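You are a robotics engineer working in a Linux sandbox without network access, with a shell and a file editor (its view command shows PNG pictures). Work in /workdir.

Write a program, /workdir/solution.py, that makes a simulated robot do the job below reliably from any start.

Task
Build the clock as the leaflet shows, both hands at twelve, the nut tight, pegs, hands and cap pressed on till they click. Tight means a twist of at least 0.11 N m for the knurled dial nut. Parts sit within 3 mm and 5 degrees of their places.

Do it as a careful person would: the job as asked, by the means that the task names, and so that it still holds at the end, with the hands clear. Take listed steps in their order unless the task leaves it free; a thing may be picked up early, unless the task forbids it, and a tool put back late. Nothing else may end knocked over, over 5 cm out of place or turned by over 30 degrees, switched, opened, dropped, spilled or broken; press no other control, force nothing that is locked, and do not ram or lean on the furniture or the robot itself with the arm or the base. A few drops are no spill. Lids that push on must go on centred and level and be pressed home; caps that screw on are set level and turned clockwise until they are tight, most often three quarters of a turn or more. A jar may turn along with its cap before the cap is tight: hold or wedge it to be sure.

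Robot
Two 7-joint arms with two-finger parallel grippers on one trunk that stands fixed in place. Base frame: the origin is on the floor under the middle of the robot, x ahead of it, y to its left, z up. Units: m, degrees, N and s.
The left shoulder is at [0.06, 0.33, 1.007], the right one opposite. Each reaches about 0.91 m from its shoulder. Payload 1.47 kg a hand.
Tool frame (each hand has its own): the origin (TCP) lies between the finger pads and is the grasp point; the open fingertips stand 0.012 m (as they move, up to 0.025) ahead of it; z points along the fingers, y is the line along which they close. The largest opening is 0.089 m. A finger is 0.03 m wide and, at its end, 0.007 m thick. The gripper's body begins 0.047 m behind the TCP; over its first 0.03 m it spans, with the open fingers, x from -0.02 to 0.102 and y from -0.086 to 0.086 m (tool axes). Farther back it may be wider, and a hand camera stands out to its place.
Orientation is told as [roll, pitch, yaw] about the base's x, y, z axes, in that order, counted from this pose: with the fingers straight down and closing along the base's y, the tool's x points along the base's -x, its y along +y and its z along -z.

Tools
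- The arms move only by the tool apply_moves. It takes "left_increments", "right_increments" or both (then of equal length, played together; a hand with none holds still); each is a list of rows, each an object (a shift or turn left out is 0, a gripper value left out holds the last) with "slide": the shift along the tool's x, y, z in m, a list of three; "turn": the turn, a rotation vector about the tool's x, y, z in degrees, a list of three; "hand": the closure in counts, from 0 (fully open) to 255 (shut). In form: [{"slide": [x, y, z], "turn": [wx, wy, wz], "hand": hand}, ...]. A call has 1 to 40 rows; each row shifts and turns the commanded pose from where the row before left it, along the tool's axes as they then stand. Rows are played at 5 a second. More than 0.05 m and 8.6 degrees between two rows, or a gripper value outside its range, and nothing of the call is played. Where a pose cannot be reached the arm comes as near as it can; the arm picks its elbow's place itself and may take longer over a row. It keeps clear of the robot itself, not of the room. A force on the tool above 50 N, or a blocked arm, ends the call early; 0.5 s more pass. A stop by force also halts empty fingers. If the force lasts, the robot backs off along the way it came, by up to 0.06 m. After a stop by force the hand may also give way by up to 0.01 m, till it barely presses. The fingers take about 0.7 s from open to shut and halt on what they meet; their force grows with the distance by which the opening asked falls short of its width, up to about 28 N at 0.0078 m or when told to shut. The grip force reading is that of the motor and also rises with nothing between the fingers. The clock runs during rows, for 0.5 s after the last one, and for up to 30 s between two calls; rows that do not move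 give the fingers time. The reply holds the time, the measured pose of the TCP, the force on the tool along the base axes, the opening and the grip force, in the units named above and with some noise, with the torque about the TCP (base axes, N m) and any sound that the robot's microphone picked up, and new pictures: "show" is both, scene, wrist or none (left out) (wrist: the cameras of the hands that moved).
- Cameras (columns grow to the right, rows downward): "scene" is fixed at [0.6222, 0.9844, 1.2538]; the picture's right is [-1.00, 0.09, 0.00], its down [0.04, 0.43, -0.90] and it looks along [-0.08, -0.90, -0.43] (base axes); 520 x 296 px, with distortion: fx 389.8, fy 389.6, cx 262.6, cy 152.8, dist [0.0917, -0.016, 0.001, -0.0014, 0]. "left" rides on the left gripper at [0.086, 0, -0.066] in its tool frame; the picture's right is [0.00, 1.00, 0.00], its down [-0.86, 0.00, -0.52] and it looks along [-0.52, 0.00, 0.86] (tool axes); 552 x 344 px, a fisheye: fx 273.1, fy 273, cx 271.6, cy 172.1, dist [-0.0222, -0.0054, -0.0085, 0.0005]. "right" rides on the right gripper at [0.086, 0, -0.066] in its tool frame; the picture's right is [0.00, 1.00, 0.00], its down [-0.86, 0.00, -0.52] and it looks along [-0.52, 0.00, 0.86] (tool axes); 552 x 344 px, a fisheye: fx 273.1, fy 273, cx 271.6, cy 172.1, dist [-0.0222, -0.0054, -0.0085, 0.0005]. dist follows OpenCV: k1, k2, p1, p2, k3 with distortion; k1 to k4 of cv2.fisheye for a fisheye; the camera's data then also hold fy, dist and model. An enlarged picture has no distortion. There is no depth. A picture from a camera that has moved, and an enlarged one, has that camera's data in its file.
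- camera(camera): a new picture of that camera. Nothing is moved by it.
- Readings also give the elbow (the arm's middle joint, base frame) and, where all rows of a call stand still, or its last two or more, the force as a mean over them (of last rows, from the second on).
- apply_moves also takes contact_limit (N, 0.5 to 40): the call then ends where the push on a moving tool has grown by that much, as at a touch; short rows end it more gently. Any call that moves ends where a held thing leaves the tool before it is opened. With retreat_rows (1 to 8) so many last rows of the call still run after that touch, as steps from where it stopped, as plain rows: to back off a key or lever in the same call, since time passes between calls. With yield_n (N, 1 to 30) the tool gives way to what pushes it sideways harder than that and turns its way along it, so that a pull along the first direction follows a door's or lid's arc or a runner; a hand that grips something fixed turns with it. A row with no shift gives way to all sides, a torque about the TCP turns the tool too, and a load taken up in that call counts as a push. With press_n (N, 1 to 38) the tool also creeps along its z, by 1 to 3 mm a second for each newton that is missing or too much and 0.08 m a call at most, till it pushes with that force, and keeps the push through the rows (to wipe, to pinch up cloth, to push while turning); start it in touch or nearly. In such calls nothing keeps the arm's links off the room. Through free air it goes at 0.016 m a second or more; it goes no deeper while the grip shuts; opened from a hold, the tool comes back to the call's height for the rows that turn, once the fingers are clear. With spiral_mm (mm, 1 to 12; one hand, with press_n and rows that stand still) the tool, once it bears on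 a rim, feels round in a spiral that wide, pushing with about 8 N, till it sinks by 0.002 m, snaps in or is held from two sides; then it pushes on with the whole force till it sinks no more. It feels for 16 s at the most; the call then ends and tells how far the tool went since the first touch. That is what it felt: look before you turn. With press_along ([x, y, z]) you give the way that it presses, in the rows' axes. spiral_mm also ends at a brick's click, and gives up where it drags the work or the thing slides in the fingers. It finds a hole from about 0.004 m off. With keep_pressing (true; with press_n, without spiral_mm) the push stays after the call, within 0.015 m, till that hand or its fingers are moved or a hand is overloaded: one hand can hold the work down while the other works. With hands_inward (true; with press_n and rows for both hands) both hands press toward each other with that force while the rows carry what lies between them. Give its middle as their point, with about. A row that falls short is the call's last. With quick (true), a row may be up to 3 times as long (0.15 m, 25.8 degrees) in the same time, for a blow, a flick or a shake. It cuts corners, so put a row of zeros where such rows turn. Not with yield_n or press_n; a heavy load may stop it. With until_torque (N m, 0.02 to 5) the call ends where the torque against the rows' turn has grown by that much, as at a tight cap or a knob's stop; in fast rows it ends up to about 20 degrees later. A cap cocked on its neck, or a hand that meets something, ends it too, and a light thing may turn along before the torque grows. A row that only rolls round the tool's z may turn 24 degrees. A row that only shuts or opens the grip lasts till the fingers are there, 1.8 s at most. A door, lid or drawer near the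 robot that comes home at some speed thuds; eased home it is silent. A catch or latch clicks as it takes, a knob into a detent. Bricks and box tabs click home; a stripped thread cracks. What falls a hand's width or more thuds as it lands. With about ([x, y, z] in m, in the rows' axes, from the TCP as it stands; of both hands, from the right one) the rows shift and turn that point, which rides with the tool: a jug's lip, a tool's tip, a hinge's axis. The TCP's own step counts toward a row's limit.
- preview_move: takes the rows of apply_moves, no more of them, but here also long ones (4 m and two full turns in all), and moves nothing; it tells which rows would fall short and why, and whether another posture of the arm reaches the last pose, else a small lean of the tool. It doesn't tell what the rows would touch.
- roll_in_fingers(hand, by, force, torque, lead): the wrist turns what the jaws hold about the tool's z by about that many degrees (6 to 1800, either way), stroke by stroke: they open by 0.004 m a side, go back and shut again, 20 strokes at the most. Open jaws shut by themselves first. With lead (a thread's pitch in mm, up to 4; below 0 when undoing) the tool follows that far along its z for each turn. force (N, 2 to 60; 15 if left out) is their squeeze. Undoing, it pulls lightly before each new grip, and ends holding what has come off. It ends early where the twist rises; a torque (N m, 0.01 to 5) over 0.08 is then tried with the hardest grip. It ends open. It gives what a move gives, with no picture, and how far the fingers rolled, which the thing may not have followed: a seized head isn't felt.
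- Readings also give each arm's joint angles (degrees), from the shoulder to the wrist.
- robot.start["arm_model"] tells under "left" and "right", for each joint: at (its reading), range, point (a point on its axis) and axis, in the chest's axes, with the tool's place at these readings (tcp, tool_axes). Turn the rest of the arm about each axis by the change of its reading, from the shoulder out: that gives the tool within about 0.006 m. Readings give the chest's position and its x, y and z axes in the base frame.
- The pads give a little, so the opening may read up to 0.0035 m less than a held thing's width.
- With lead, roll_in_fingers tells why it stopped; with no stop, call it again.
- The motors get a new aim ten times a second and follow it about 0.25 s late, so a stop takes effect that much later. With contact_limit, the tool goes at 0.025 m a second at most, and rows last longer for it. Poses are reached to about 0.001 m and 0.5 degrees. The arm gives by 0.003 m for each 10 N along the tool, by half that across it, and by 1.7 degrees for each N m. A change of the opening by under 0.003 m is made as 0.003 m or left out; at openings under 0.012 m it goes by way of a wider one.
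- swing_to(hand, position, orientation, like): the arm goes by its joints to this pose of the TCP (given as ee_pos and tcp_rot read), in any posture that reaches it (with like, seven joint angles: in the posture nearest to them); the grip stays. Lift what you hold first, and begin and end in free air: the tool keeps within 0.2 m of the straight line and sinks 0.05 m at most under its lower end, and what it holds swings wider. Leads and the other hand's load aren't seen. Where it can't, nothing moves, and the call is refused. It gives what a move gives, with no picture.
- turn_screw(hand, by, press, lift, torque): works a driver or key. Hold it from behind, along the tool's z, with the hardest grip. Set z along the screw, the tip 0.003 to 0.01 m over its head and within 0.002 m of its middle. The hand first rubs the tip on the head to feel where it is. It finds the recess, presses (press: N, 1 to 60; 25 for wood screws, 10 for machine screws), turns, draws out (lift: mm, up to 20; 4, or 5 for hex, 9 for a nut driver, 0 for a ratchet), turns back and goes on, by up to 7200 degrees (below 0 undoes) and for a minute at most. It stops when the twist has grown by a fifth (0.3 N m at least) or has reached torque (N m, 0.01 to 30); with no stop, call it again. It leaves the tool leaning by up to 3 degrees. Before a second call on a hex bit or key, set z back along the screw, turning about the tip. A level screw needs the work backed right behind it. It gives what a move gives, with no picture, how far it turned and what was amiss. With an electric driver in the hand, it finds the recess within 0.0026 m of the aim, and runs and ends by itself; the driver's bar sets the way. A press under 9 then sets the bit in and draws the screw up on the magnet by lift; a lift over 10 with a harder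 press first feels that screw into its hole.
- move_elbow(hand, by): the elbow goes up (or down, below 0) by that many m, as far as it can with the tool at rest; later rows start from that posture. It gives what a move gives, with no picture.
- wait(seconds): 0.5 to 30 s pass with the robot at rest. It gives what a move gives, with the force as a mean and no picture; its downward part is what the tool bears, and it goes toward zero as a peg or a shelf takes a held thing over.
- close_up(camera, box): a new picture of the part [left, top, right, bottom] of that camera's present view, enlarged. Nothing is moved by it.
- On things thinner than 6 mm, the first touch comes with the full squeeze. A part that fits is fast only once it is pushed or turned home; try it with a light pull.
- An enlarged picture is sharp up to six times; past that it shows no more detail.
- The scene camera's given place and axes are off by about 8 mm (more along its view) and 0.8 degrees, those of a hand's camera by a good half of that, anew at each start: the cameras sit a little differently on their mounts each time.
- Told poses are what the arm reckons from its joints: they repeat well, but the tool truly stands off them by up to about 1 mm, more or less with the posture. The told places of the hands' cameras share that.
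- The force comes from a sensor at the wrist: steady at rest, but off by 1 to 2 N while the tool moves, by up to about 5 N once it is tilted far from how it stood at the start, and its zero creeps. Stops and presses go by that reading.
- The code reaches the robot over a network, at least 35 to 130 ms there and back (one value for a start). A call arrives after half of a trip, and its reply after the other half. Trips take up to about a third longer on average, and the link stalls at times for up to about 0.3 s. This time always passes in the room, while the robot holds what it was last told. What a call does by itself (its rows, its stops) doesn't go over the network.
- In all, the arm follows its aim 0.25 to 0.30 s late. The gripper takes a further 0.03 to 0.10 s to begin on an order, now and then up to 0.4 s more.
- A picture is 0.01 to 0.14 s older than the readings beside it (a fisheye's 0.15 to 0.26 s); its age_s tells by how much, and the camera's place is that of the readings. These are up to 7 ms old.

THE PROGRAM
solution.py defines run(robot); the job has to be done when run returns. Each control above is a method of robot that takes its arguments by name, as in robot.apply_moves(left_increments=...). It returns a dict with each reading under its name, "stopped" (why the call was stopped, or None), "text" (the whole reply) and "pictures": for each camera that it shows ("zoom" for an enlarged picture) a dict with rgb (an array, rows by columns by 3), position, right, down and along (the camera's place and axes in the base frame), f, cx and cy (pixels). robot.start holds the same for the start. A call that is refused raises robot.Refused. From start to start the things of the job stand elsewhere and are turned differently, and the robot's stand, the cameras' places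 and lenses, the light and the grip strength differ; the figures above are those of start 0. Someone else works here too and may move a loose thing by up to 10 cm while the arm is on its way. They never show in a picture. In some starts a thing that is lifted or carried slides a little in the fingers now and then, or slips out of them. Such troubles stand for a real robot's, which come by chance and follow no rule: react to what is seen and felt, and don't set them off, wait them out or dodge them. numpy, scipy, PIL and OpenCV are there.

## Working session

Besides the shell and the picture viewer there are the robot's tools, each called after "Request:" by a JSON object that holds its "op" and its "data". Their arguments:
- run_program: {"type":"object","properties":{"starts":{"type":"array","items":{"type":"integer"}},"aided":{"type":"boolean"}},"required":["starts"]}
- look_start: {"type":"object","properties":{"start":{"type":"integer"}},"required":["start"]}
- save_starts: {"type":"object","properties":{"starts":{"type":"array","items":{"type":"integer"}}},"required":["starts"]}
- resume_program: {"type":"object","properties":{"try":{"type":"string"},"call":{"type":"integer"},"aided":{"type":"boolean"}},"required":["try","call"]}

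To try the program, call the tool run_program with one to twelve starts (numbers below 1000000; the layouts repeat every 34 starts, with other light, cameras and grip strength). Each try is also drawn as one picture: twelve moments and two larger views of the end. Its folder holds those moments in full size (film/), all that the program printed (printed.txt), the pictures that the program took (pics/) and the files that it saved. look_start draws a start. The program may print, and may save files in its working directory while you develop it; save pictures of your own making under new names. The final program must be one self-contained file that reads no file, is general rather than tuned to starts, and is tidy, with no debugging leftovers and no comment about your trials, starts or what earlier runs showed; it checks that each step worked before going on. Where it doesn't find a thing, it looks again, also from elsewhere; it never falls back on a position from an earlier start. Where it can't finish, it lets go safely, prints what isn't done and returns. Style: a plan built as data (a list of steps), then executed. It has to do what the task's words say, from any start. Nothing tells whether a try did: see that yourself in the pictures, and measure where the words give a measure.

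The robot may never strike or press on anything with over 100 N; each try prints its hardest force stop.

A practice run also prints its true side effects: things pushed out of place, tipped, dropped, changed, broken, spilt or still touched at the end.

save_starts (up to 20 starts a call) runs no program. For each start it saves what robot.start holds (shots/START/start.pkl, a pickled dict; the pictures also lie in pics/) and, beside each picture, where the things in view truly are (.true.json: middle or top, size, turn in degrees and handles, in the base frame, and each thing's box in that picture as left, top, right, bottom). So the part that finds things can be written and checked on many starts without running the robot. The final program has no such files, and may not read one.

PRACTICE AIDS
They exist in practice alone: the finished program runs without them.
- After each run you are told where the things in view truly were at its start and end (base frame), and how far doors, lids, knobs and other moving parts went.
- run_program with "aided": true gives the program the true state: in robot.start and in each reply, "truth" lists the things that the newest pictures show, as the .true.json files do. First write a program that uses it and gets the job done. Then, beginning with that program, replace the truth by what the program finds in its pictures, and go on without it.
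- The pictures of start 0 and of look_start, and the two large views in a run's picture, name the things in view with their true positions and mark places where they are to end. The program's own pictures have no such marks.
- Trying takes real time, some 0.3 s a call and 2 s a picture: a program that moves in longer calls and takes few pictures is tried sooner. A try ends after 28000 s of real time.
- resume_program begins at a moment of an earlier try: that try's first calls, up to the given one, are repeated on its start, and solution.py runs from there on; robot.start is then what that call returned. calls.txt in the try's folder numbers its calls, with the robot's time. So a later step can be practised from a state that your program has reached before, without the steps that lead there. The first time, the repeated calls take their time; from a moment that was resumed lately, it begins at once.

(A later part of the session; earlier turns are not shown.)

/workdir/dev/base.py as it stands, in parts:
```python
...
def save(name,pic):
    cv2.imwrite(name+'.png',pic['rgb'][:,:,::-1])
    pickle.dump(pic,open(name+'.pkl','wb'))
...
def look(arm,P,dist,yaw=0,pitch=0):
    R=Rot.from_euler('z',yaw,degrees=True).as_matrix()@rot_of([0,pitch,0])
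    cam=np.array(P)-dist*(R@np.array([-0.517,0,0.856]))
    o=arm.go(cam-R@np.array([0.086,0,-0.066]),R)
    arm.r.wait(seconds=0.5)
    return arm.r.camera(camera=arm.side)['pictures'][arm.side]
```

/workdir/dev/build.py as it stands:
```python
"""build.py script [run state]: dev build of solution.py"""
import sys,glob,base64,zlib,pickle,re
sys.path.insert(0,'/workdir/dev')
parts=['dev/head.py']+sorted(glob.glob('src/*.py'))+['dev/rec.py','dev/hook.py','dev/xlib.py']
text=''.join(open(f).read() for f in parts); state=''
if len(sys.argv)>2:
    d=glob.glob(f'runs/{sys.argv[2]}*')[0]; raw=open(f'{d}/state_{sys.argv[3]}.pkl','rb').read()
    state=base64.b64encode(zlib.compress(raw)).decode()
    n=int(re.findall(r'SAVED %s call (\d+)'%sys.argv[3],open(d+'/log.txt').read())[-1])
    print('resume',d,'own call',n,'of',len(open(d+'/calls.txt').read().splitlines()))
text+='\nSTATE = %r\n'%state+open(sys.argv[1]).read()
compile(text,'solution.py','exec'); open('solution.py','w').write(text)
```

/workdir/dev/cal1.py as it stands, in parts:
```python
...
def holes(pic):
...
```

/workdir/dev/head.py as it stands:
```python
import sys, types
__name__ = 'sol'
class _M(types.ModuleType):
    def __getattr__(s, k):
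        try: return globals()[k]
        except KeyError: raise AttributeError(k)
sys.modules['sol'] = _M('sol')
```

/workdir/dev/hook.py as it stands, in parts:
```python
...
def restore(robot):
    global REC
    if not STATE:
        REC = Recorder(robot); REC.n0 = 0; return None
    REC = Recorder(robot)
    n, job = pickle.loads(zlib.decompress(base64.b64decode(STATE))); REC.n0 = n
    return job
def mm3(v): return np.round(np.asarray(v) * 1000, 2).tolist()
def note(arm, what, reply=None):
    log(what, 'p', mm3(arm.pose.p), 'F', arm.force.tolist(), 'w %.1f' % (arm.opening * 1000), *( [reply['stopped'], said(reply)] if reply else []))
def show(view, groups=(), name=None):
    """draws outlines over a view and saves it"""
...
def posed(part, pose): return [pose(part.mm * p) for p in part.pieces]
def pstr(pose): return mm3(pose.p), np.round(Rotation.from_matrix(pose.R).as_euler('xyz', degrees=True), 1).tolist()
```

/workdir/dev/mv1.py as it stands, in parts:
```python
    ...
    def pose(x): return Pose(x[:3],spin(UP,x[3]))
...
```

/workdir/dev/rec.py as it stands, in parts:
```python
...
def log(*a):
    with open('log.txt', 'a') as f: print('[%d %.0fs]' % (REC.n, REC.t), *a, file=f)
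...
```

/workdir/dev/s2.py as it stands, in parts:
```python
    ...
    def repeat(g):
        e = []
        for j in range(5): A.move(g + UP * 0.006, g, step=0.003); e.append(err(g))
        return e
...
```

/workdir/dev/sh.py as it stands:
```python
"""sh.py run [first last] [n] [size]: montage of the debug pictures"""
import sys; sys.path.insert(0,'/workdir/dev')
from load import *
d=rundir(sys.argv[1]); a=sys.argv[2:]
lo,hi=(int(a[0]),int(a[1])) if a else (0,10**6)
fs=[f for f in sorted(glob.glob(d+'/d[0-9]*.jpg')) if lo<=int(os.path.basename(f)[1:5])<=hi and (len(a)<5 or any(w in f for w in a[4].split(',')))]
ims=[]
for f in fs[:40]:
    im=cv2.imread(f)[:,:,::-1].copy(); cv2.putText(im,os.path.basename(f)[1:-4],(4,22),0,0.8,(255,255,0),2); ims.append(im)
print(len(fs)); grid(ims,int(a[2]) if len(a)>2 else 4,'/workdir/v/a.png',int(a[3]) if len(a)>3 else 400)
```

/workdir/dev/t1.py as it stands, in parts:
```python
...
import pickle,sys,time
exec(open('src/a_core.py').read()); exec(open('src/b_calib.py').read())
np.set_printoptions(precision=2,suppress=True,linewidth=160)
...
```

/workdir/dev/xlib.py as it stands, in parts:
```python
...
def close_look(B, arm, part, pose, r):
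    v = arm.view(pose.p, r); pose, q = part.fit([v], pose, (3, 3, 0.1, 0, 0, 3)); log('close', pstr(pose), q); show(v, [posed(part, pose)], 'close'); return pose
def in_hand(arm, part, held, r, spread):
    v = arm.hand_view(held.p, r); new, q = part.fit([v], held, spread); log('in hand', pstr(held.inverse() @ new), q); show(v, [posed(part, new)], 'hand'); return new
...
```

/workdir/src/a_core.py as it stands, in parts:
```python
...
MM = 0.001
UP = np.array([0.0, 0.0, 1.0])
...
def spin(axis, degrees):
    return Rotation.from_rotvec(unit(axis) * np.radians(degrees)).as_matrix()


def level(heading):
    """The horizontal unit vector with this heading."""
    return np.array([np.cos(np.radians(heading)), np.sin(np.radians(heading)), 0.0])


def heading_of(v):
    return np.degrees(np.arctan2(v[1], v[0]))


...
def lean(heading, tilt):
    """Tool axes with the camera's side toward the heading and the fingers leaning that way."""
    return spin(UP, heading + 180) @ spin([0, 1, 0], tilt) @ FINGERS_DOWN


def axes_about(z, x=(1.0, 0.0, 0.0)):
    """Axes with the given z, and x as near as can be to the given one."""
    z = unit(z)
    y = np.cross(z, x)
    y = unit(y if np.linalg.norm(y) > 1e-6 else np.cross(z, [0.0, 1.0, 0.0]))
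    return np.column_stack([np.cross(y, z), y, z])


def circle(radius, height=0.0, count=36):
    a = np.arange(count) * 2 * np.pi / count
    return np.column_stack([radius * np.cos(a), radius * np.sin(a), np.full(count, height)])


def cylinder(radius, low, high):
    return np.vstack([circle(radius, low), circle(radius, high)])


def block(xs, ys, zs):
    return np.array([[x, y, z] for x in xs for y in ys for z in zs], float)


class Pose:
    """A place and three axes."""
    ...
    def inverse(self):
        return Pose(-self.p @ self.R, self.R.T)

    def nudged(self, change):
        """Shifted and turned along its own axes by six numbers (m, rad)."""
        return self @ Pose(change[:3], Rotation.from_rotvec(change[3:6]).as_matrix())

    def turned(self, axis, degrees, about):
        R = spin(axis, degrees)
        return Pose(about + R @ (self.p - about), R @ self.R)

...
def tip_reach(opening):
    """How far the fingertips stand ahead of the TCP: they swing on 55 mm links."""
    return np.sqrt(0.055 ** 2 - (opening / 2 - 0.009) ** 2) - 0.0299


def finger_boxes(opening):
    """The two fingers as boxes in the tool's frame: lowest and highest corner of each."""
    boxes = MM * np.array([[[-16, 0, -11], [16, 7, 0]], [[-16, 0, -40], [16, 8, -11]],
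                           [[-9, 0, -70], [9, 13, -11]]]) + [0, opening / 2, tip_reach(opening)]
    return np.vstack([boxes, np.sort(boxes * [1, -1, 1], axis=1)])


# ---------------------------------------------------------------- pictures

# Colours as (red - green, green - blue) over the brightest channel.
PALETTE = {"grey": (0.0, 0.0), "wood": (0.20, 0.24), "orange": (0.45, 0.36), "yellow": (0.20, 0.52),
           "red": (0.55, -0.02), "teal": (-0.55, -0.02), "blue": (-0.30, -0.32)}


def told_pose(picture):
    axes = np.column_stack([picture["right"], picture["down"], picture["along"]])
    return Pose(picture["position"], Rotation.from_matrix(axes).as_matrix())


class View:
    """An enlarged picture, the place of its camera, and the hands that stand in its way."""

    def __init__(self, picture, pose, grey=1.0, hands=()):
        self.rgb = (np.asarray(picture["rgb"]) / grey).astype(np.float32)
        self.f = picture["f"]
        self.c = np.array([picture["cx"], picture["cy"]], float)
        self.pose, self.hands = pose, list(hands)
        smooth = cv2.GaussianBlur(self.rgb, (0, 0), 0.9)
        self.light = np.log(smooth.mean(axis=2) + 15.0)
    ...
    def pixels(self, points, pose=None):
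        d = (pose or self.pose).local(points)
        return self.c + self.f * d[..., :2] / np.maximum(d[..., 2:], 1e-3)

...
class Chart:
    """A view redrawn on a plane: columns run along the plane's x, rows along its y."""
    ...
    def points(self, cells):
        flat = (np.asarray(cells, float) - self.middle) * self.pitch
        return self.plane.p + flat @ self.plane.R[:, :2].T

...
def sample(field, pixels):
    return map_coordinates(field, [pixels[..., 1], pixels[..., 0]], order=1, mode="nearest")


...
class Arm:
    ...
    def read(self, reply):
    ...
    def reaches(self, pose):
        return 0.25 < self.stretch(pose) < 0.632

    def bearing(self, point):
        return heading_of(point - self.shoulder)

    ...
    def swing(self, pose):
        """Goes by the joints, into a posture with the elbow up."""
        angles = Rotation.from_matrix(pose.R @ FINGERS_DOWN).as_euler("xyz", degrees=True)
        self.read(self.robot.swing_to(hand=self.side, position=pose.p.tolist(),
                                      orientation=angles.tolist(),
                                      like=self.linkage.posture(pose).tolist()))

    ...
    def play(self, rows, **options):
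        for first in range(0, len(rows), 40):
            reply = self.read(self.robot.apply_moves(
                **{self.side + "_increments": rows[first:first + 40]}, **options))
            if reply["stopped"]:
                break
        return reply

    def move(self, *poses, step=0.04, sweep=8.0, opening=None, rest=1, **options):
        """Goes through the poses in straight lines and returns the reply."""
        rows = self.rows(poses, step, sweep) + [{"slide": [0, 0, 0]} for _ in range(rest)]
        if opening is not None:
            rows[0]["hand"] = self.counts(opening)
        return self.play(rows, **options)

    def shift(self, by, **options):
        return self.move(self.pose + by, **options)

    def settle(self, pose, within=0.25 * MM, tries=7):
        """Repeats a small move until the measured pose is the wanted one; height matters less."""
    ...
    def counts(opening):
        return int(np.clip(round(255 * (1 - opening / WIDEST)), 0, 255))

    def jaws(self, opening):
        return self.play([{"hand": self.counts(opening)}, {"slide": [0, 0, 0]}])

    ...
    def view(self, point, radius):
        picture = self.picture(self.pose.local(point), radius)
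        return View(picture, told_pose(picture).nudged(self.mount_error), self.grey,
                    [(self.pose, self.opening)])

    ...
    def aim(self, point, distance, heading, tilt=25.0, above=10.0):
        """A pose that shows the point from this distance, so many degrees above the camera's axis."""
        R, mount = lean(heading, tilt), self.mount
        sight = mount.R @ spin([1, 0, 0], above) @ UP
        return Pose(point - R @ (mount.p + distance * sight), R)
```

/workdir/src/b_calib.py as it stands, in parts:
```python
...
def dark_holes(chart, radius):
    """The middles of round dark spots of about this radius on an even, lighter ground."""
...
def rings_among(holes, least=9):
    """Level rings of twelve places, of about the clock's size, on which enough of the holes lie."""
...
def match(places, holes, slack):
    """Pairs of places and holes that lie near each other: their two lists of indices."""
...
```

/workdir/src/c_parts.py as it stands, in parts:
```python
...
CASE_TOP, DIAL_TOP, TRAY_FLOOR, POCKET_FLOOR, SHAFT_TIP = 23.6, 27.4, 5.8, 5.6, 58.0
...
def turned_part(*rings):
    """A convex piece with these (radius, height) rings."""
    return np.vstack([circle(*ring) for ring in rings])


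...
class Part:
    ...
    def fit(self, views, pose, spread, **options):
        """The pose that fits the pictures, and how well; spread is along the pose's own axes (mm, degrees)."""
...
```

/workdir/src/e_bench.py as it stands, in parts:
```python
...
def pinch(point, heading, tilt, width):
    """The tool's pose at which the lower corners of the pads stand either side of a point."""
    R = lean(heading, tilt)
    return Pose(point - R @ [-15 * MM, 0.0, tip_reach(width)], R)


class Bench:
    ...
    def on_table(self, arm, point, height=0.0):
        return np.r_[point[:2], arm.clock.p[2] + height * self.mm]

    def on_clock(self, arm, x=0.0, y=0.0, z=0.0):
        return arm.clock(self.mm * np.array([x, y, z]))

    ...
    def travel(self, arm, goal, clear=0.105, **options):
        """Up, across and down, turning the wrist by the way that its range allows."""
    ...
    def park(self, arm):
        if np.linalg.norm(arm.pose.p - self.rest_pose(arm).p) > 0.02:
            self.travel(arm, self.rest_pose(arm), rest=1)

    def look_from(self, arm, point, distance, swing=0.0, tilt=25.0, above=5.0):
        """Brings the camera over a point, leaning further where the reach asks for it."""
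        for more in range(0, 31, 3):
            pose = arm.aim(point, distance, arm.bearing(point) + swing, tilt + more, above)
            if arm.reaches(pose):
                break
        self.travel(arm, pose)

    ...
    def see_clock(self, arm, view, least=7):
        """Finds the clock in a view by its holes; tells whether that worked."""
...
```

View /workdir/runs/019_start11/film.png

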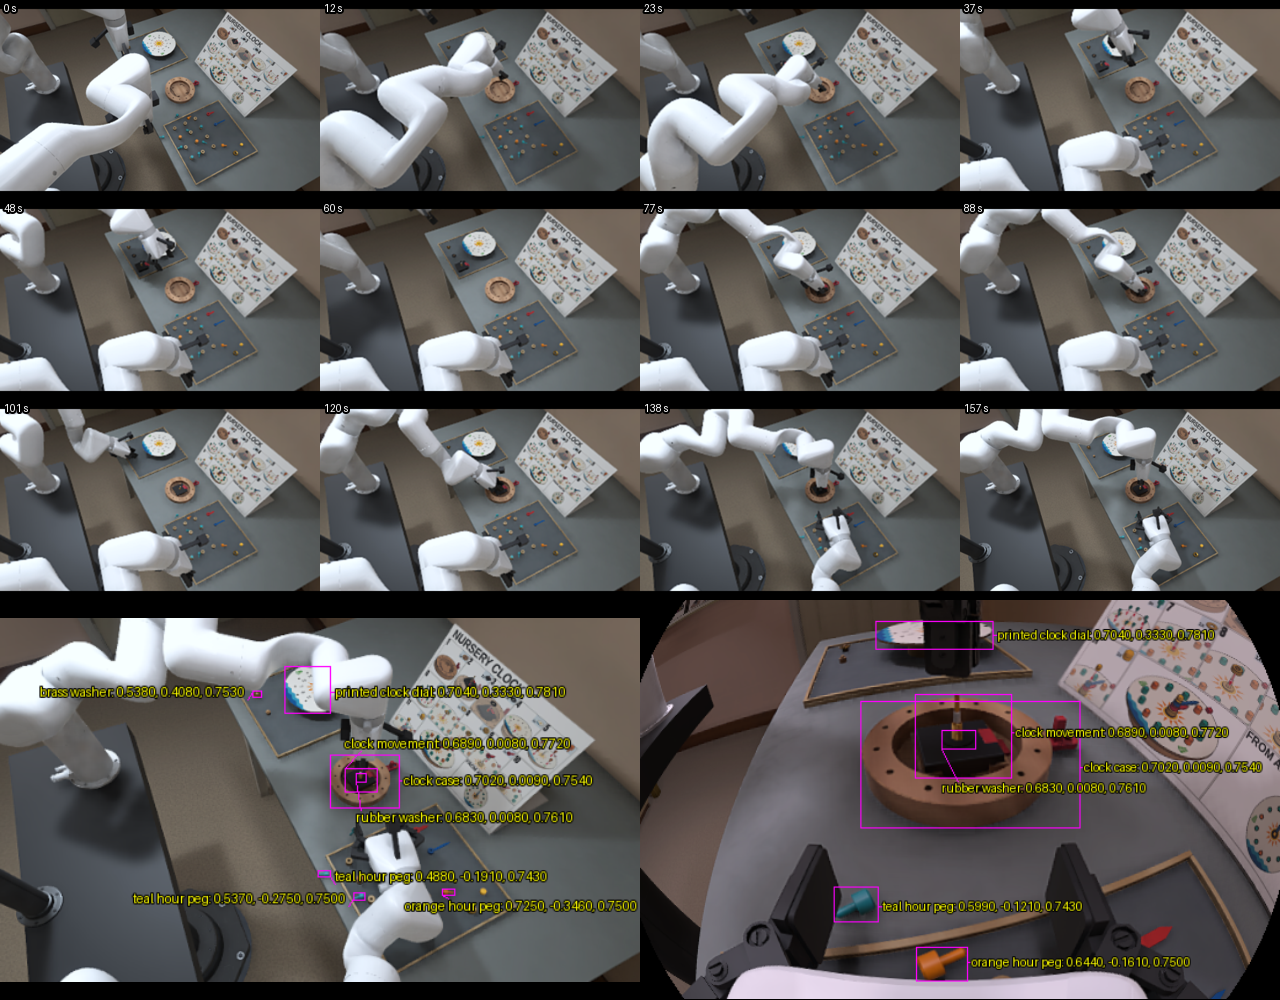

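```bash
cd /workdir && python - <<'E'
s=open('src/a_core.py').read()
s=s.replace('''    return np.vstack([boxes, np.sort(boxes * [1, -1, 1], axis=1)])

''','''    return np.vstack([boxes, np.sort(boxes * [1, -1, 1], axis=1)])


def hand_boxes(opening):
    """The whole hand as boxes in the tool's frame: fingers, their links, body, camera and wrist."""
    links = MM * np.array([[[-17, 0, -55], [17, 21, -38]], [[-19, 0, -75], [19, 37, -52]],
                           [[-12, 0, -100], [12, 53, -61]]]) + [0, opening / 2, tip_reach(opening)]
    body = MM * np.array([[[-21, -53, -120], [28, 53, -47]], [[-58, -42, -150], [45, 42, -82]],
                          [[0, -48, -105], [112, 48, -62]], [[-46, -46, -300], [46, 46, -120]]])
    return np.vstack([finger_boxes(opening), links, np.sort(links * [1, -1, 1], axis=1), body])


def gap_to_boxes(points, boxes):
    """How far the nearest of the points is from any of the boxes; below 0 inside one."""
    beyond = np.maximum(boxes[:, 0] - points[:, None], points[:, None] - boxes[:, 1])
    gaps = np.linalg.norm(np.maximum(beyond, 0), axis=2) + np.minimum(beyond.max(axis=2), 0)
    return gaps.min(initial=1.0)


def lowest(pose, boxes):
    """The height of the lowest corner of boxes that ride with a pose."""
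    return pose.p[2] + (boxes * pose.R[2]).min(axis=1).sum(axis=1).min()

''')
open('src/a_core.py','w').write(s)
E
cat >> dev/xlib.py <<'E'
def ram(B, L, z, w=0.0135):
    for tilt in range(0, 30, 2):
        Rg = lean(L.bearing(L.clock.p), tilt)
        goal = lambda z: Pose(B.on_clock(L, z=z) - Rg @ [0, 0, tip_reach(w)], Rg)
        if L.reaches(goal(22)): break
    B.travel(L, goal(70), opening=w); L.settle(goal(62), 0.5 * MM, 3)
    r = L.move(goal(z - 1), step=0.002, contact_limit=4); note(L, 'ram', r); log(mm3(L.pose.p - goal(z).p))
    L.move(goal(80), step=0.02)
def dial_holes(u): return u * np.array([60 * level(-30 * h) + [0, 0, 3.8] for h in range(12)] + [[0, 0, 3.8]])
def fit_dial(view, pose, u, spread=(20, 20, 20, 5, 5, 10)):
    model = dial_holes(u); spread = np.array(spread) * np.repeat([MM, np.pi / 180], 3); x = np.zeros(6)
    for slack in (0.012, 0.003):
        now = pose.nudged(x); holes = dark_holes(Chart(view, now @ Pose(model[-1]), 0.1, 0.3 * MM), 2.9 * u)
        a, b = match(now(model), holes, slack); px = view.pixels(holes[b])
        res = least_squares(lambda x: np.r_[(view.pixels(pose.nudged(x)(model[a])) - px).ravel(), x / spread], x, x_scale=spread, loss='soft_l1'); x = res.x
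    log('dial fit', len(a), 'rms', np.sqrt(np.mean(res.fun[:-6] ** 2)).round(2), pstr(pose.nudged(x)))
    return pose.nudged(x)
def show_dial(v, pose, u, name): show(v, [[pose(u * cylinder(88.75, 0, 3.8))]] + [[pose(h + circle(2.9 * u))] for h in dial_holes(u)] + [[pose(u * block((81.4, 88.75), (-4.1, 4.1), (3.8,)))]], name)
E
cat > dev/x5.py <<'E'
def run(robot):
    B = restore(robot); L, R = B.left, B.right; u = B.mm
    ram(B, L, 23.4); save(B, 'rub')
    spot = B.on_table(L, [0.71, 0.33], 42.4); B.look_from(L, spot, 0.28); v = L.view(spot, 0.15)
    ring = rings_among(dark_holes(Chart(v, Pose(spot), 0.2, 0.5 * MM), 2.9 * u), 8)[0]; log(ring, ring[3] / u)
    light = [sample(v.light, v.pixels(ring[:3] + u * np.array([[84], [86]]) * level(ring[4] + 30 * h))).mean() for h in range(12)]; log(np.round(light, 2))
    heading = ring[4] + 30 * np.argmin(light)
    dial = fit_dial(v, Pose(ring[:3] - 3.8 * u * UP, spin(UP, heading)), u, (5, 5, 1, .1, .1, 3)); show_dial(v, dial, u, 'dial')
    way = level(0); T = 3.8 * u; d = 0.016; Lr = 123.75 * u
    corner = dial.p - 88.75 * u * way
    def hand(a, p, w, gap=0.0):
        Rg = lean(0, 90 - p) @ spin(UP, -90); n = np.sin(np.radians(p)) * way + np.cos(np.radians(p)) * UP
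        c = corner + Lr * ((1 - np.cos(np.radians(a))) * way + np.sin(np.radians(a)) * UP)
        return Pose(c + n * (w / 2 - gap) + Rg[:, 2] * (d - tip_reach(w)), Rg)
    need = lambda a, p: d * np.tan(np.radians(p - a)) + T / np.cos(np.radians(p - a))
    first = hand(0, 35, 0.026, 0.004); log(first.R[:, 0])
    L.jaws(0.026); L.swing(first + (0.06 * UP - 0.04 * way)); log(L.joints)
    B.travel(R, R.aim(corner + 0.02 * UP, 0.36, 65, 60, 20)); look = lambda n: show(R.view(corner + 0.02 * UP, 0.15), [], n)
    r = L.move(first + -0.03 * way, step=0.01); r = L.move(first, step=0.004, contact_limit=4); note(L, 'in', r); log(L.joints); look('in')
    poses = []; ws = []
    for s in np.linspace(0, 1, 13):
        a, p = 16 * s, 35 - 19 * s; ws.append(need(a, p) + 0.004); poses.append(hand(a, p, ws[-1]))
    rows = L.rows(poses, 0.05, 8)
    for row, w in list(zip(rows, ws))[::4]: row['hand'] = L.counts(w)
    r = L.play(rows); note(L, 'tipped', r); log(L.joints); look('tipped')
    r = L.move(hand(16, 16, T), opening=0, rest=4); note(L, 'shut', r); look('shut')
    held = L.pose.inverse() @ dial.turned(np.cross(UP, way), 16, dial.p + 35 * u * way)
    r = L.shift(0.05 * UP, step=0.008); note(L, 'up', r); look('up'); log(L.joints)
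    B.held = held; save(B, 'dialup')
E
python dev/build.py dev/x5.py 018 rub
```

```text
resume runs/018_start11 own call 97 of 97
```

Request:
{"op": "resume_program", "data": {"try": "018_start11", "call": 97}}

```text
start 11: the program ran to its end; ended at 159 s after 18 calls; force stops 0; side effects: ck dial is still touched; picture: runs/020_start11/film.png
truly, at the start (base frame, m): clock case middle [0.701, 0.008, 0.754], turned -87.0 degrees; clock movement middle [0.563, 0.239, 0.771], turned -85.0 degrees; printed clock dial middle [0.704, 0.333, 0.781], turned -85.0 degrees; rubber washer middle [0.544, 0.331, 0.753], turned -85.0 degrees; brass washer middle [0.538, 0.407, 0.753], turned -85.0 degrees; teal hour peg middle [0.541, -0.273, 0.75], turned 146.0 degrees; teal hour peg middle [0.567, -0.334, 0.757], turned -87.0 degrees; orange hour peg middle [0.621, -0.28, 0.757], turned -87.0 degrees; teal hour peg middle [0.599, -0.121, 0.743], turned 114.0 degrees; teal hour peg middle [0.488, -0.191, 0.743], turned 68.0 degrees; orange hour peg middle [0.651, -0.156, 0.75], turned 35.0 degrees; teal hour peg middle [0.616, -0.215, 0.75], turned 15.0 degrees; teal hour peg middle [0.604, -0.336, 0.75], turned -100.0 degrees; orange hour peg middle [0.727, -0.344, 0.75], turned 14.0 degrees; teal hour peg middle [0.675, -0.226, 0.757], turned -87.0 degrees; teal hour peg middle [0.654, -0.296, 0.75], turned -2.0 degrees
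truly, at the end (base frame, m): clock case middle [0.7, 0.008, 0.754], turned -87.0 degrees; clock movement middle [0.687, 0.008, 0.772], turned -87.0 degrees; printed clock dial middle [0.709, 0.334, 0.839], turned -85.0 degrees; rubber washer middle [0.681, 0.008, 0.761], turned -110.0 degrees; brass washer middle [0.538, 0.408, 0.753], turned -86.0 degrees; teal hour peg middle [0.541, -0.273, 0.75], turned 146.0 degrees; teal hour peg middle [0.567, -0.334, 0.757], turned -87.0 degrees; orange hour peg middle [0.621, -0.28, 0.757], turned -87.0 degrees; teal hour peg middle [0.599, -0.121, 0.743], turned 114.0 degrees; teal hour peg middle [0.488, -0.191, 0.743], turned 68.0 degrees; orange hour peg middle [0.651, -0.156, 0.75], turned 35.0 degrees; teal hour peg middle [0.616, -0.215, 0.75], turned 15.0 degrees; teal hour peg middle [0.604, -0.336, 0.75], turned -100.0 degrees; orange hour peg middle [0.727, -0.344, 0.75], turned 14.0 degrees; teal hour peg middle [0.675, -0.226, 0.757], turned -87.0 degrees; teal hour peg middle [0.654, -0.296, 0.75], turned -2.0 degrees
```

```bash
cd /workdir && cat runs/020_start11/log.txt; python dev/sh.py 020 0 999 3 560
```

```text
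[3 134s] ram p [681.1, 7.5, 787.4] F [0.7, -0.1, 1.9] w 13.3 None []
[3 134s] [0.16, -0.11, -0.66]
[4 135s] SAVED rub call 101
[6 139s] [  0.7043   0.3333   0.7839   0.0655 -25.5845] 59.66332468020021
[6 139s] [5.42 4.31 5.52 5.51 5.52 5.46 5.26 4.98 4.96 5.54 5.56 5.46]
[6 139s] dial fit 10 rms 0.14 ([704.27, 333.32, 778.7], [-0.0, 0.0, 4.4])
[6 139s] [0. 1. 0.]
[8 143s] [  0.8  20.1  -1.6 154.6  -1.3 -49.7  90.9]
[11 152s] in p [605.1, 333.6, 791.2] F [0.7, -1.1, -0.2] w 26.3 None []
[11 152s] [  0.   36.5  -0.8 142.7  -0.9 -54.2  90.5]
[13 156s] tipped p [604.4, 332.7, 822.7] F [0.6, -1.5, -0.4] w 8.6 None []
[13 156s] [ -0.4  47.3  -0.2 139.7  -0.6 -81.   90. ]
[15 157s] shut p [604.3, 333.7, 820.7] F [1.6, -1.7, 0.1] w 4.0 None []
[17 159s] up p [604.7, 333.3, 870.5] F [1.0, -1.4, -1.5] w 4.0 None []
[18 159s] [ -1.   36.8   0.2 144.6  -0.9 -75.5  90. ]
[18 159s] SAVED dialup call 115
5
```

View /workdir/v/a.png

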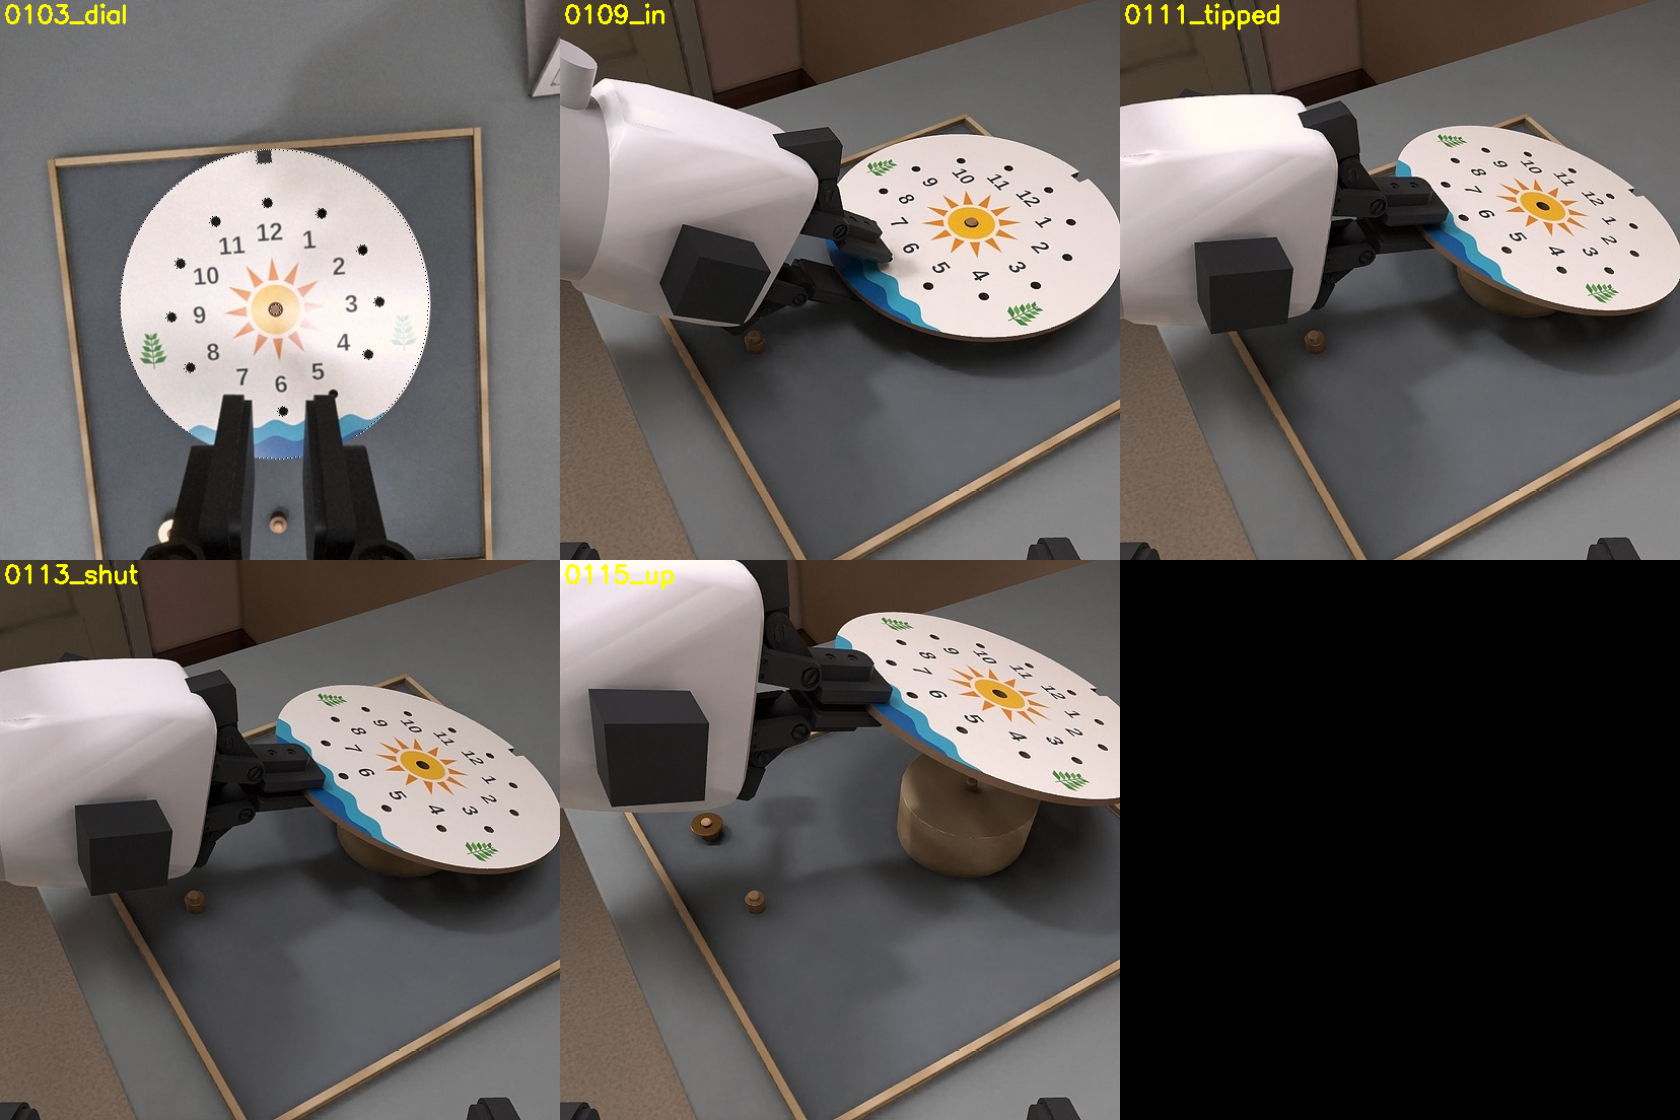

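```bash
cd /workdir && cat > dev/x6.py <<'E'
def run(robot):
    B = restore(robot); L, R = B.left, B.right; B.mm *= 0.995; u = B.mm; held = B.held
    mid = B.on_clock(R, 10, 0, 35)
    B.travel(R, R.aim(mid, 0.28, 75, 45, 8), opening=0.0); v = R.view(mid, 0.125); log(B.see_clock(R, v), pstr(R.clock), pstr(L.clock)); show(v, [], 'case')
    want = lambda A, z: Pose(B.on_clock(A, z=z), A.clock.R @ spin([0, 1, 0], 10))
    L.move(want(L, 95) @ held.inverse(), want(L, 68) @ held.inverse(), step=0.025, rest=3); log(L.joints)
    for z in (68, 61):
        v = R.view(mid, 0.125); seen = fit_dial(v, L.pose @ held, u); show_dial(v, seen, u, 'over'); new = L.pose.inverse() @ seen; log(pstr(held.inverse() @ new)); held = new
        L.settle(want(R, 61) @ held.inverse(), 0.3 * MM, 5)
    goal = lambda z: want(R, z) @ held.inverse()
    r = L.move(goal(48), step=0.002, contact_limit=3); note(L, 'pin', r); L.settle(goal(48), 0.3 * MM, 5)
    v = R.view(mid, 0.125); seen = fit_dial(v, L.pose @ held, u); show_dial(v, seen, u, 'pin'); log(pstr(R.clock.inverse() @ seen))
    log('lowest', lowest(goal(35), hand_boxes(0.004)) - L.clock.p[2])
    r = L.move(goal(35.5), step=0.0015, contact_limit=3); note(L, 'bush', r); log(mm3(L.pose.p - goal(36).p))
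    v = R.view(mid, 0.125); seen = fit_dial(v, L.pose @ held, u); show_dial(v, seen, u, 'bush'); log(pstr(R.clock.inverse() @ seen))
    heading = heading_of(L.pose.R[:, 2]); way = level(heading); T = 3.8 * u; d = 0.016; Lr = 160 * u
    now = L.pose([0, 0, tip_reach(T) - d]) - T / 2 * UP
    arc = lambda a: Lr * ((1 - np.cos(np.radians(a))) * way + np.sin(np.radians(a)) * UP)
    corner = now - arc(10); log('corner', mm3(corner - L.clock.p))
    def hand(a, p, w, gap=0.0):
        Rg = lean(heading, 90 - p) @ spin(UP, -90); n = np.sin(np.radians(p)) * way + np.cos(np.radians(p)) * UP
        return Pose(corner + arc(a) + n * (w / 2 - gap) + Rg[:, 2] * (d - tip_reach(w)), Rg)
    for a, p, w in ((9.5, 12, 0.010), (7, 22, 0.022), (3, 30, 0.036), (-1, 35, 0.044)):
        r = L.move(hand(a, p, w), opening=w, step=0.003, sweep=2); note(L, 'lay', r)
        v = R.view(mid, 0.125); seen = fit_dial(v, seen, u); show_dial(v, seen, u, 'lay'); log(pstr(R.clock.inverse() @ seen))
    L.move(L.pose + -0.04 * way, L.pose + (-0.04 * way + 0.1 * UP), step=0.01)
    L.swing(Pose(L.pose.p + 0.06 * UP, lean(L.bearing(L.pose.p), 25)))
    v = R.view(mid, 0.125); seen = fit_dial(v, seen, u); show_dial(v, seen, u, 'end'); log(pstr(R.clock.inverse() @ seen))
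    save(B, 'dial')
E
python dev/build.py dev/x6.py 020 dialup
```

```text
resume runs/020_start11 own call 115 of 115
```

Request:
{"op": "resume_program", "data": {"try": "020_start11", "call": 115}}

```text
start 11: the program ran to its end; ended at 194 s after 27 calls; force stops 0; side effects: none; picture: runs/021_start11/film.png
truly, at the start (base frame, m): clock case middle [0.701, 0.008, 0.754], turned -87.0 degrees; clock movement middle [0.563, 0.239, 0.771], turned -85.0 degrees; printed clock dial middle [0.704, 0.333, 0.781], turned -85.0 degrees; rubber washer middle [0.544, 0.331, 0.753], turned -85.0 degrees; brass washer middle [0.538, 0.407, 0.753], turned -85.0 degrees; teal hour peg middle [0.541, -0.273, 0.75], turned 146.0 degrees; teal hour peg middle [0.567, -0.334, 0.757], turned -87.0 degrees; orange hour peg middle [0.621, -0.28, 0.757], turned -87.0 degrees; teal hour peg middle [0.599, -0.121, 0.743], turned 114.0 degrees; teal hour peg middle [0.488, -0.191, 0.743], turned 68.0 degrees; orange hour peg middle [0.651, -0.156, 0.75], turned 35.0 degrees; teal hour peg middle [0.616, -0.215, 0.75], turned 15.0 degrees; teal hour peg middle [0.604, -0.336, 0.75], turned -100.0 degrees; orange hour peg middle [0.727, -0.344, 0.75], turned 14.0 degrees; teal hour peg middle [0.675, -0.226, 0.757], turned -87.0 degrees; teal hour peg middle [0.654, -0.296, 0.75], turned -2.0 degrees
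truly, at the end (base frame, m): clock case middle [0.701, 0.008, 0.754], turned -87.0 degrees; clock movement middle [0.687, 0.008, 0.772], turned -87.0 degrees; printed clock dial middle [0.681, 0.008, 0.764], turned -87.0 degrees; rubber washer middle [0.682, 0.008, 0.761], turned -110.0 degrees; brass washer middle [0.538, 0.408, 0.753], turned -86.0 degrees; teal hour peg middle [0.541, -0.273, 0.75], turned 146.0 degrees; teal hour peg middle [0.567, -0.334, 0.757], turned -87.0 degrees; orange hour peg middle [0.621, -0.28, 0.757], turned -87.0 degrees; teal hour peg middle [0.599, -0.121, 0.743], turned 114.0 degrees; teal hour peg middle [0.488, -0.191, 0.743], turned 68.0 degrees; orange hour peg middle [0.651, -0.156, 0.75], turned 35.0 degrees; teal hour peg middle [0.616, -0.215, 0.75], turned 15.0 degrees; teal hour peg middle [0.604, -0.336, 0.75], turned -100.0 degrees; orange hour peg middle [0.727, -0.344, 0.75], turned 14.0 degrees; teal hour peg middle [0.675, -0.226, 0.757], turned -87.0 degrees; teal hour peg middle [0.654, -0.296, 0.75], turned -2.0 degrees
```

```bash
cd /workdir && cat runs/021_start11/log.txt; python dev/sh.py 021 0 999 5 380
```

```text
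[2 163s] True ([680.4, 8.09, 737.11], [0.0, 0.0, 2.8]) ([680.94, 7.61, 737.3], [0.0, 0.0, 2.6])
[3 167s] [ 35.6  59.1  17.3 110.7  44.1 -81.9  72.1]
[4 167s] dial fit 12 rms 0.05 ([683.38, 7.94, 809.95], [0.2, 11.2, 2.8])
[4 167s] ([2.7, 0.27, -1.11], [0.1, 1.0, 0.4])
[7 170s] dial fit 12 rms 0.04 ([680.48, 8.36, 804.55], [0.1, 9.7, 2.8])
[7 170s] ([-0.02, 0.36, 0.5], [-0.0, -0.0, -0.0])
[8 172s] pin p [573.8, 11.9, 809.3] F [0.8, -1.6, -1.2] w 4.3 None []
[14 177s] dial fit 12 rms 0.04 ([679.43, 7.53, 789.88], [-0.1, 9.9, 2.8])
[14 177s] ([-0.99, -0.51, 52.77], [-0.1, 9.9, 0.0])
[14 177s] lowest 0.008861800828274147
[15 180s] bush p [574.1, 12.4, 796.2] F [0.6, -1.7, -0.5] w 4.0 None []
[15 180s] [0.69, 0.82, -0.03]
[16 180s] dial fit 11 rms 0.04 ([681.01, 8.62, 776.83], [-0.0, 9.9, 2.7])
[16 180s] ([0.64, 0.5, 39.72], [-0.0, 9.9, -0.1])
[16 180s] corner [-100.94, 4.56, 25.14]
[17 182s] lay p [574.0, 12.6, 797.6] F [0.7, -1.3, -0.4] w 10.1 None []
[18 182s] dial fit 11 rms 0.04 ([681.12, 8.47, 775.51], [0.6, 8.9, 2.6])
[18 182s] ([0.74, 0.35, 38.4], [0.6, 8.9, -0.2])
[19 184s] lay p [577.5, 11.8, 797.8] F [1.1, -1.3, -0.6] w 22.0 None []
[20 184s] dial fit 11 rms 0.03 ([681.09, 8.12, 772.33], [0.2, 6.6, 2.9])
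[20 184s] ([0.69, -0.0, 35.22], [0.2, 6.6, 0.1])
[21 186s] lay p [581.7, 12.6, 791.1] F [0.9, -1.2, -0.2] w 36.0 None []
[22 186s] dial fit 11 rms 0.04 ([680.85, 8.56, 766.13], [0.3, 2.1, 2.5])
[22 186s] ([0.47, 0.45, 29.02], [0.3, 2.1, -0.2])
[23 188s] lay p [586.4, 12.2, 781.9] F [0.9, -1.1, 0.0] w 43.9 None []
[24 188s] dial fit 10 rms 0.03 ([680.94, 8.3, 763.34], [0.2, 0.0, 2.7])
[24 188s] ([0.55, 0.19, 26.23], [0.2, 0.0, -0.1])
[27 194s] dial fit 11 rms 0.03 ([680.98, 8.34, 763.37], [0.2, -0.1, 2.7])
[27 194s] ([0.59, 0.23, 26.26], [0.2, -0.1, -0.1])
[27 194s] SAVED dial call 142
10
```

View /workdir/v/a.png

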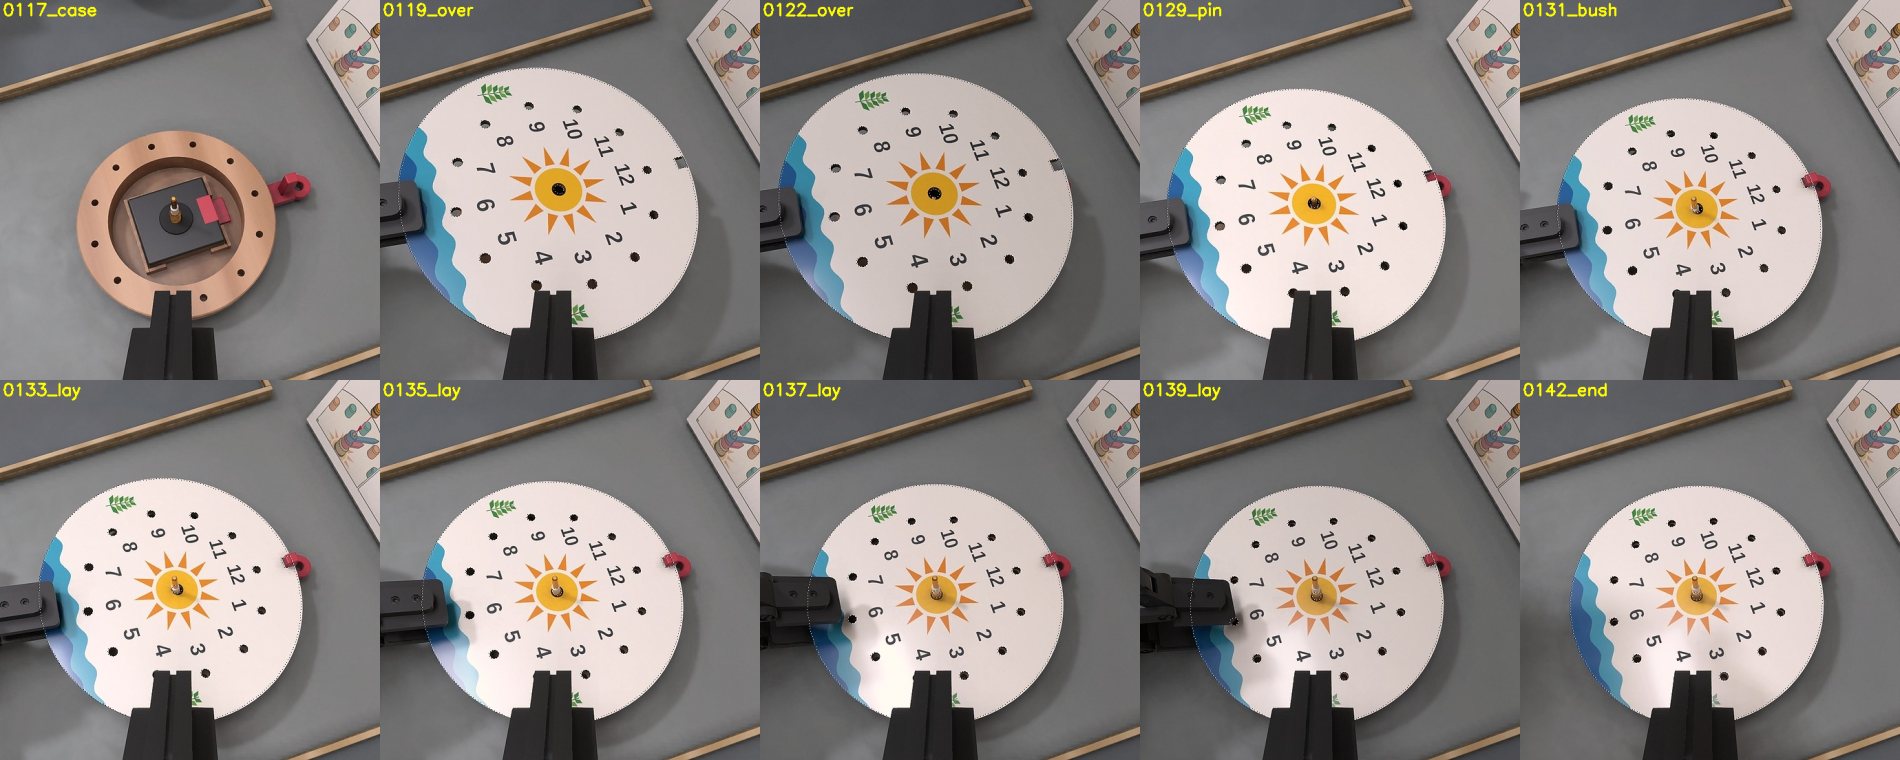

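```bash
cd /workdir && cat >> src/c_parts.py <<'E'


class Peg(Part):
    """Its origin is under the head, and its z runs from the stem to the head."""

    head = turned_part((6, 0), (6, 8.6), (5.1, 9.5))
    stem = turned_part((1.3, -12), (2.35, -10.9), (2.35, 0))
    pieces = [head, stem]

    def __init__(self, mm, colour):
        self.mm, self.colour, self.name = mm, colour, colour + " peg"
E
cat >> dev/xlib.py <<'E'
def hole_of(B, A, hour):
    p = B.on_clock(A, *(60 * level(-30 * hour))[:2], DIAL_TOP); v = A.view(p, 0.03)
    h = dark_holes(Chart(v, Pose(p), 0.012, 0.15 * MM), 2.9 * B.mm); log('hole', mm3(h - p)); show(v, [[q + circle(2.9 * B.mm)] for q in h], 'hole')
    return h[0] if len(h) else p
def insert(B, A, part, held, hour, tilt):
    u = B.mm; hole = B.on_clock(A, *(60 * level(-30 * hour))[:2], DIAL_TOP)
    Rg = lean(A.bearing(hole), tilt); z = Rg @ held.R[:, 2]; Rg = Rotation.from_rotvec(np.cross(z, UP)).as_matrix() @ Rg
    goal = lambda z: Pose(hole + z * u * UP - Rg @ held.p, Rg)
    B.travel(A, goal(30) + -0.014 * level(A.bearing(hole))); hole = hole_of(B, A, hour)
    A.move(goal(17), step=0.01); A.settle(goal(14), 0.3 * MM, 4); log(mm3(A.pose.p - goal(14).p))
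    for limit in (3, 8, 15, 25):
        r = A.move(goal(-3), step=0.002, contact_limit=limit); note(A, 'push', r); log(mm3(A.pose.p - goal(0).p))
        if 'click' in r['text']: break
    in_hand(A, part, held, 0.025, (2, 2, 2, 5, 5, 0))
    A.jaws(0.02); A.shift(0.04 * UP, step=0.02)
E
cat > dev/x7.py <<'E'
def run(robot):
    B = restore(robot); L, R = B.left, B.right; u = B.mm; B.face = DIAL_TOP
    B.park(L)
    part = Peg(u, 'orange'); part.pieces = [part.head]; pose = Pose(B.on_table(R, [0.621, -0.28], 20)); h = R.bearing(pose.p); pose.R = spin(UP, h); tilt = 25
    grasp = lambda pose: pinch(pose.p + 2 * MM * UP - 2.5 * MM * level(h), h, tilt, 12 * u)
    B.travel(R, grasp(pose) + 0.03 * UP, opening=0.021); pose = close_look(B, R, part, pose, 0.025)
    r = R.move(grasp(pose) + 0.012 * UP, grasp(pose), step=0.004, contact_limit=4); note(R, 'down', r)
    r = R.jaws(0); note(R, 'shut', r); held = R.pose.inverse() @ pose
    r = R.shift(0.016 * UP, step=0.004); note(R, 'up', r); R.shift(0.04 * UP, step=0.015, rest=3); part.pieces = Peg.pieces
    held = in_hand(R, part, held, 0.025, (2, 2, 0.3, 1, 3, 0))
    insert(B, R, part, held, 0, tilt)
    save(B, 'peg1')
    spot = B.on_table(R, [0.651, -0.156], TRAY_FLOOR + 6); B.look_from(R, spot, 0.2); v = R.view(spot, 0.03)
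    fits = [part.fit([v], Pose(spot, spin(UP, a) @ spin([0, 1, 0], 90)), (.1, 3, 3, 15, 0, 0)) for a in range(0, 360, 30)]
    pose, q = max(fits, key=lambda f: f[1]); log(pstr(pose), q); show(v, [posed(part, pose)], 'lying')
    def grasp(pose):
        Rg = lean(heading_of(pose.R[:, 2]), 0); return Pose(pose.p - Rg @ [18 * MM, 0, tip_reach(0.005) - 6 * u + 1.2 * MM], Rg)
    B.travel(R, grasp(pose) + 0.03 * UP, opening=0.012); v = R.view(pose.p, 0.025); pose, q = part.fit([v], pose, (.1, 3, 3, 10, 0, 0)); log(pstr(pose), q); show(v, [posed(part, pose)], 'lying')
    r = R.move(grasp(pose) + 0.012 * UP, grasp(pose), step=0.004, contact_limit=4); note(R, 'down', r)
    r = R.jaws(0); note(R, 'shut', r); held = R.pose.inverse() @ pose
    R.shift(0.05 * UP, step=0.015, rest=3); held = in_hand(R, part, held, 0.025, (.3, 2, 2, 3, 2, 0))
    save(B, 'stem')
    meet = B.on_table(R, [0.50, -0.05], 90); hd = 55
    give = Pose(meet - lean(hd, 55) @ held.p, lean(hd, 55)); B.travel(R, give); log(R.joints)
    pose = R.pose @ held + (L.clock.p - R.clock.p)
    def take(pose, back=0):
        axes = Pose(pose.p, axes_about(pose.R[:, 2], level(-35) + UP))
        return axes @ pinch(np.array([-2.5 * MM, 0, 2 * MM + back]), 0, 30, 12 * u)
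    log('take z', take(pose).R[:, 2], take(pose).R[:, 0])
    B.travel(L, take(pose, 0.06), opening=0.024); log(L.joints); r = L.move(take(pose, 0.02), step=0.01, rest=3); note(L, 'near', r)
    v = L.view(pose.p, 0.025); new, q = part.fit([v], pose, (2, 2, .5, 1, 1, 0)); log(pstr(pose.inverse() @ new), q); pose = new; show(v, [posed(part, pose)], 'meet')
    r = L.move(take(pose), step=0.004, contact_limit=4); note(L, 'at', r); log(mm3(L.pose.p - take(pose).p))
    r = L.jaws(0); note(L, 'shut', r); note(R, ''); held = L.pose.inverse() @ pose; show(R.view(pose.p, 0.04), [], 'both'); show(L.view(pose.p, 0.1), [], 'both')
    R.jaws(0.014); R.move(R.pose + -0.02 * pose.R[:, 2], step=0.01, rest=3)
    held = in_hand(L, part, held, 0.025, (2, 2, 0.3, 2, 2, 0))
    v = R.view(pose.p, 0.025); new, q = part.fit([v], L.pose @ held, (2, 2, 2, 5, 5, 0)); log(pstr((L.pose @ held).inverse() @ new), q); show(v, [posed(part, new)], 'other')
    R.move(R.pose + -0.08 * R.pose.R[:, 2]); B.park(R)
    insert(B, L, part, held, 3, 30)
    save(B, 'peg2')
E
python dev/build.py dev/x7.py 021 dial
```

```text
resume runs/021_start11 own call 142 of 142
```

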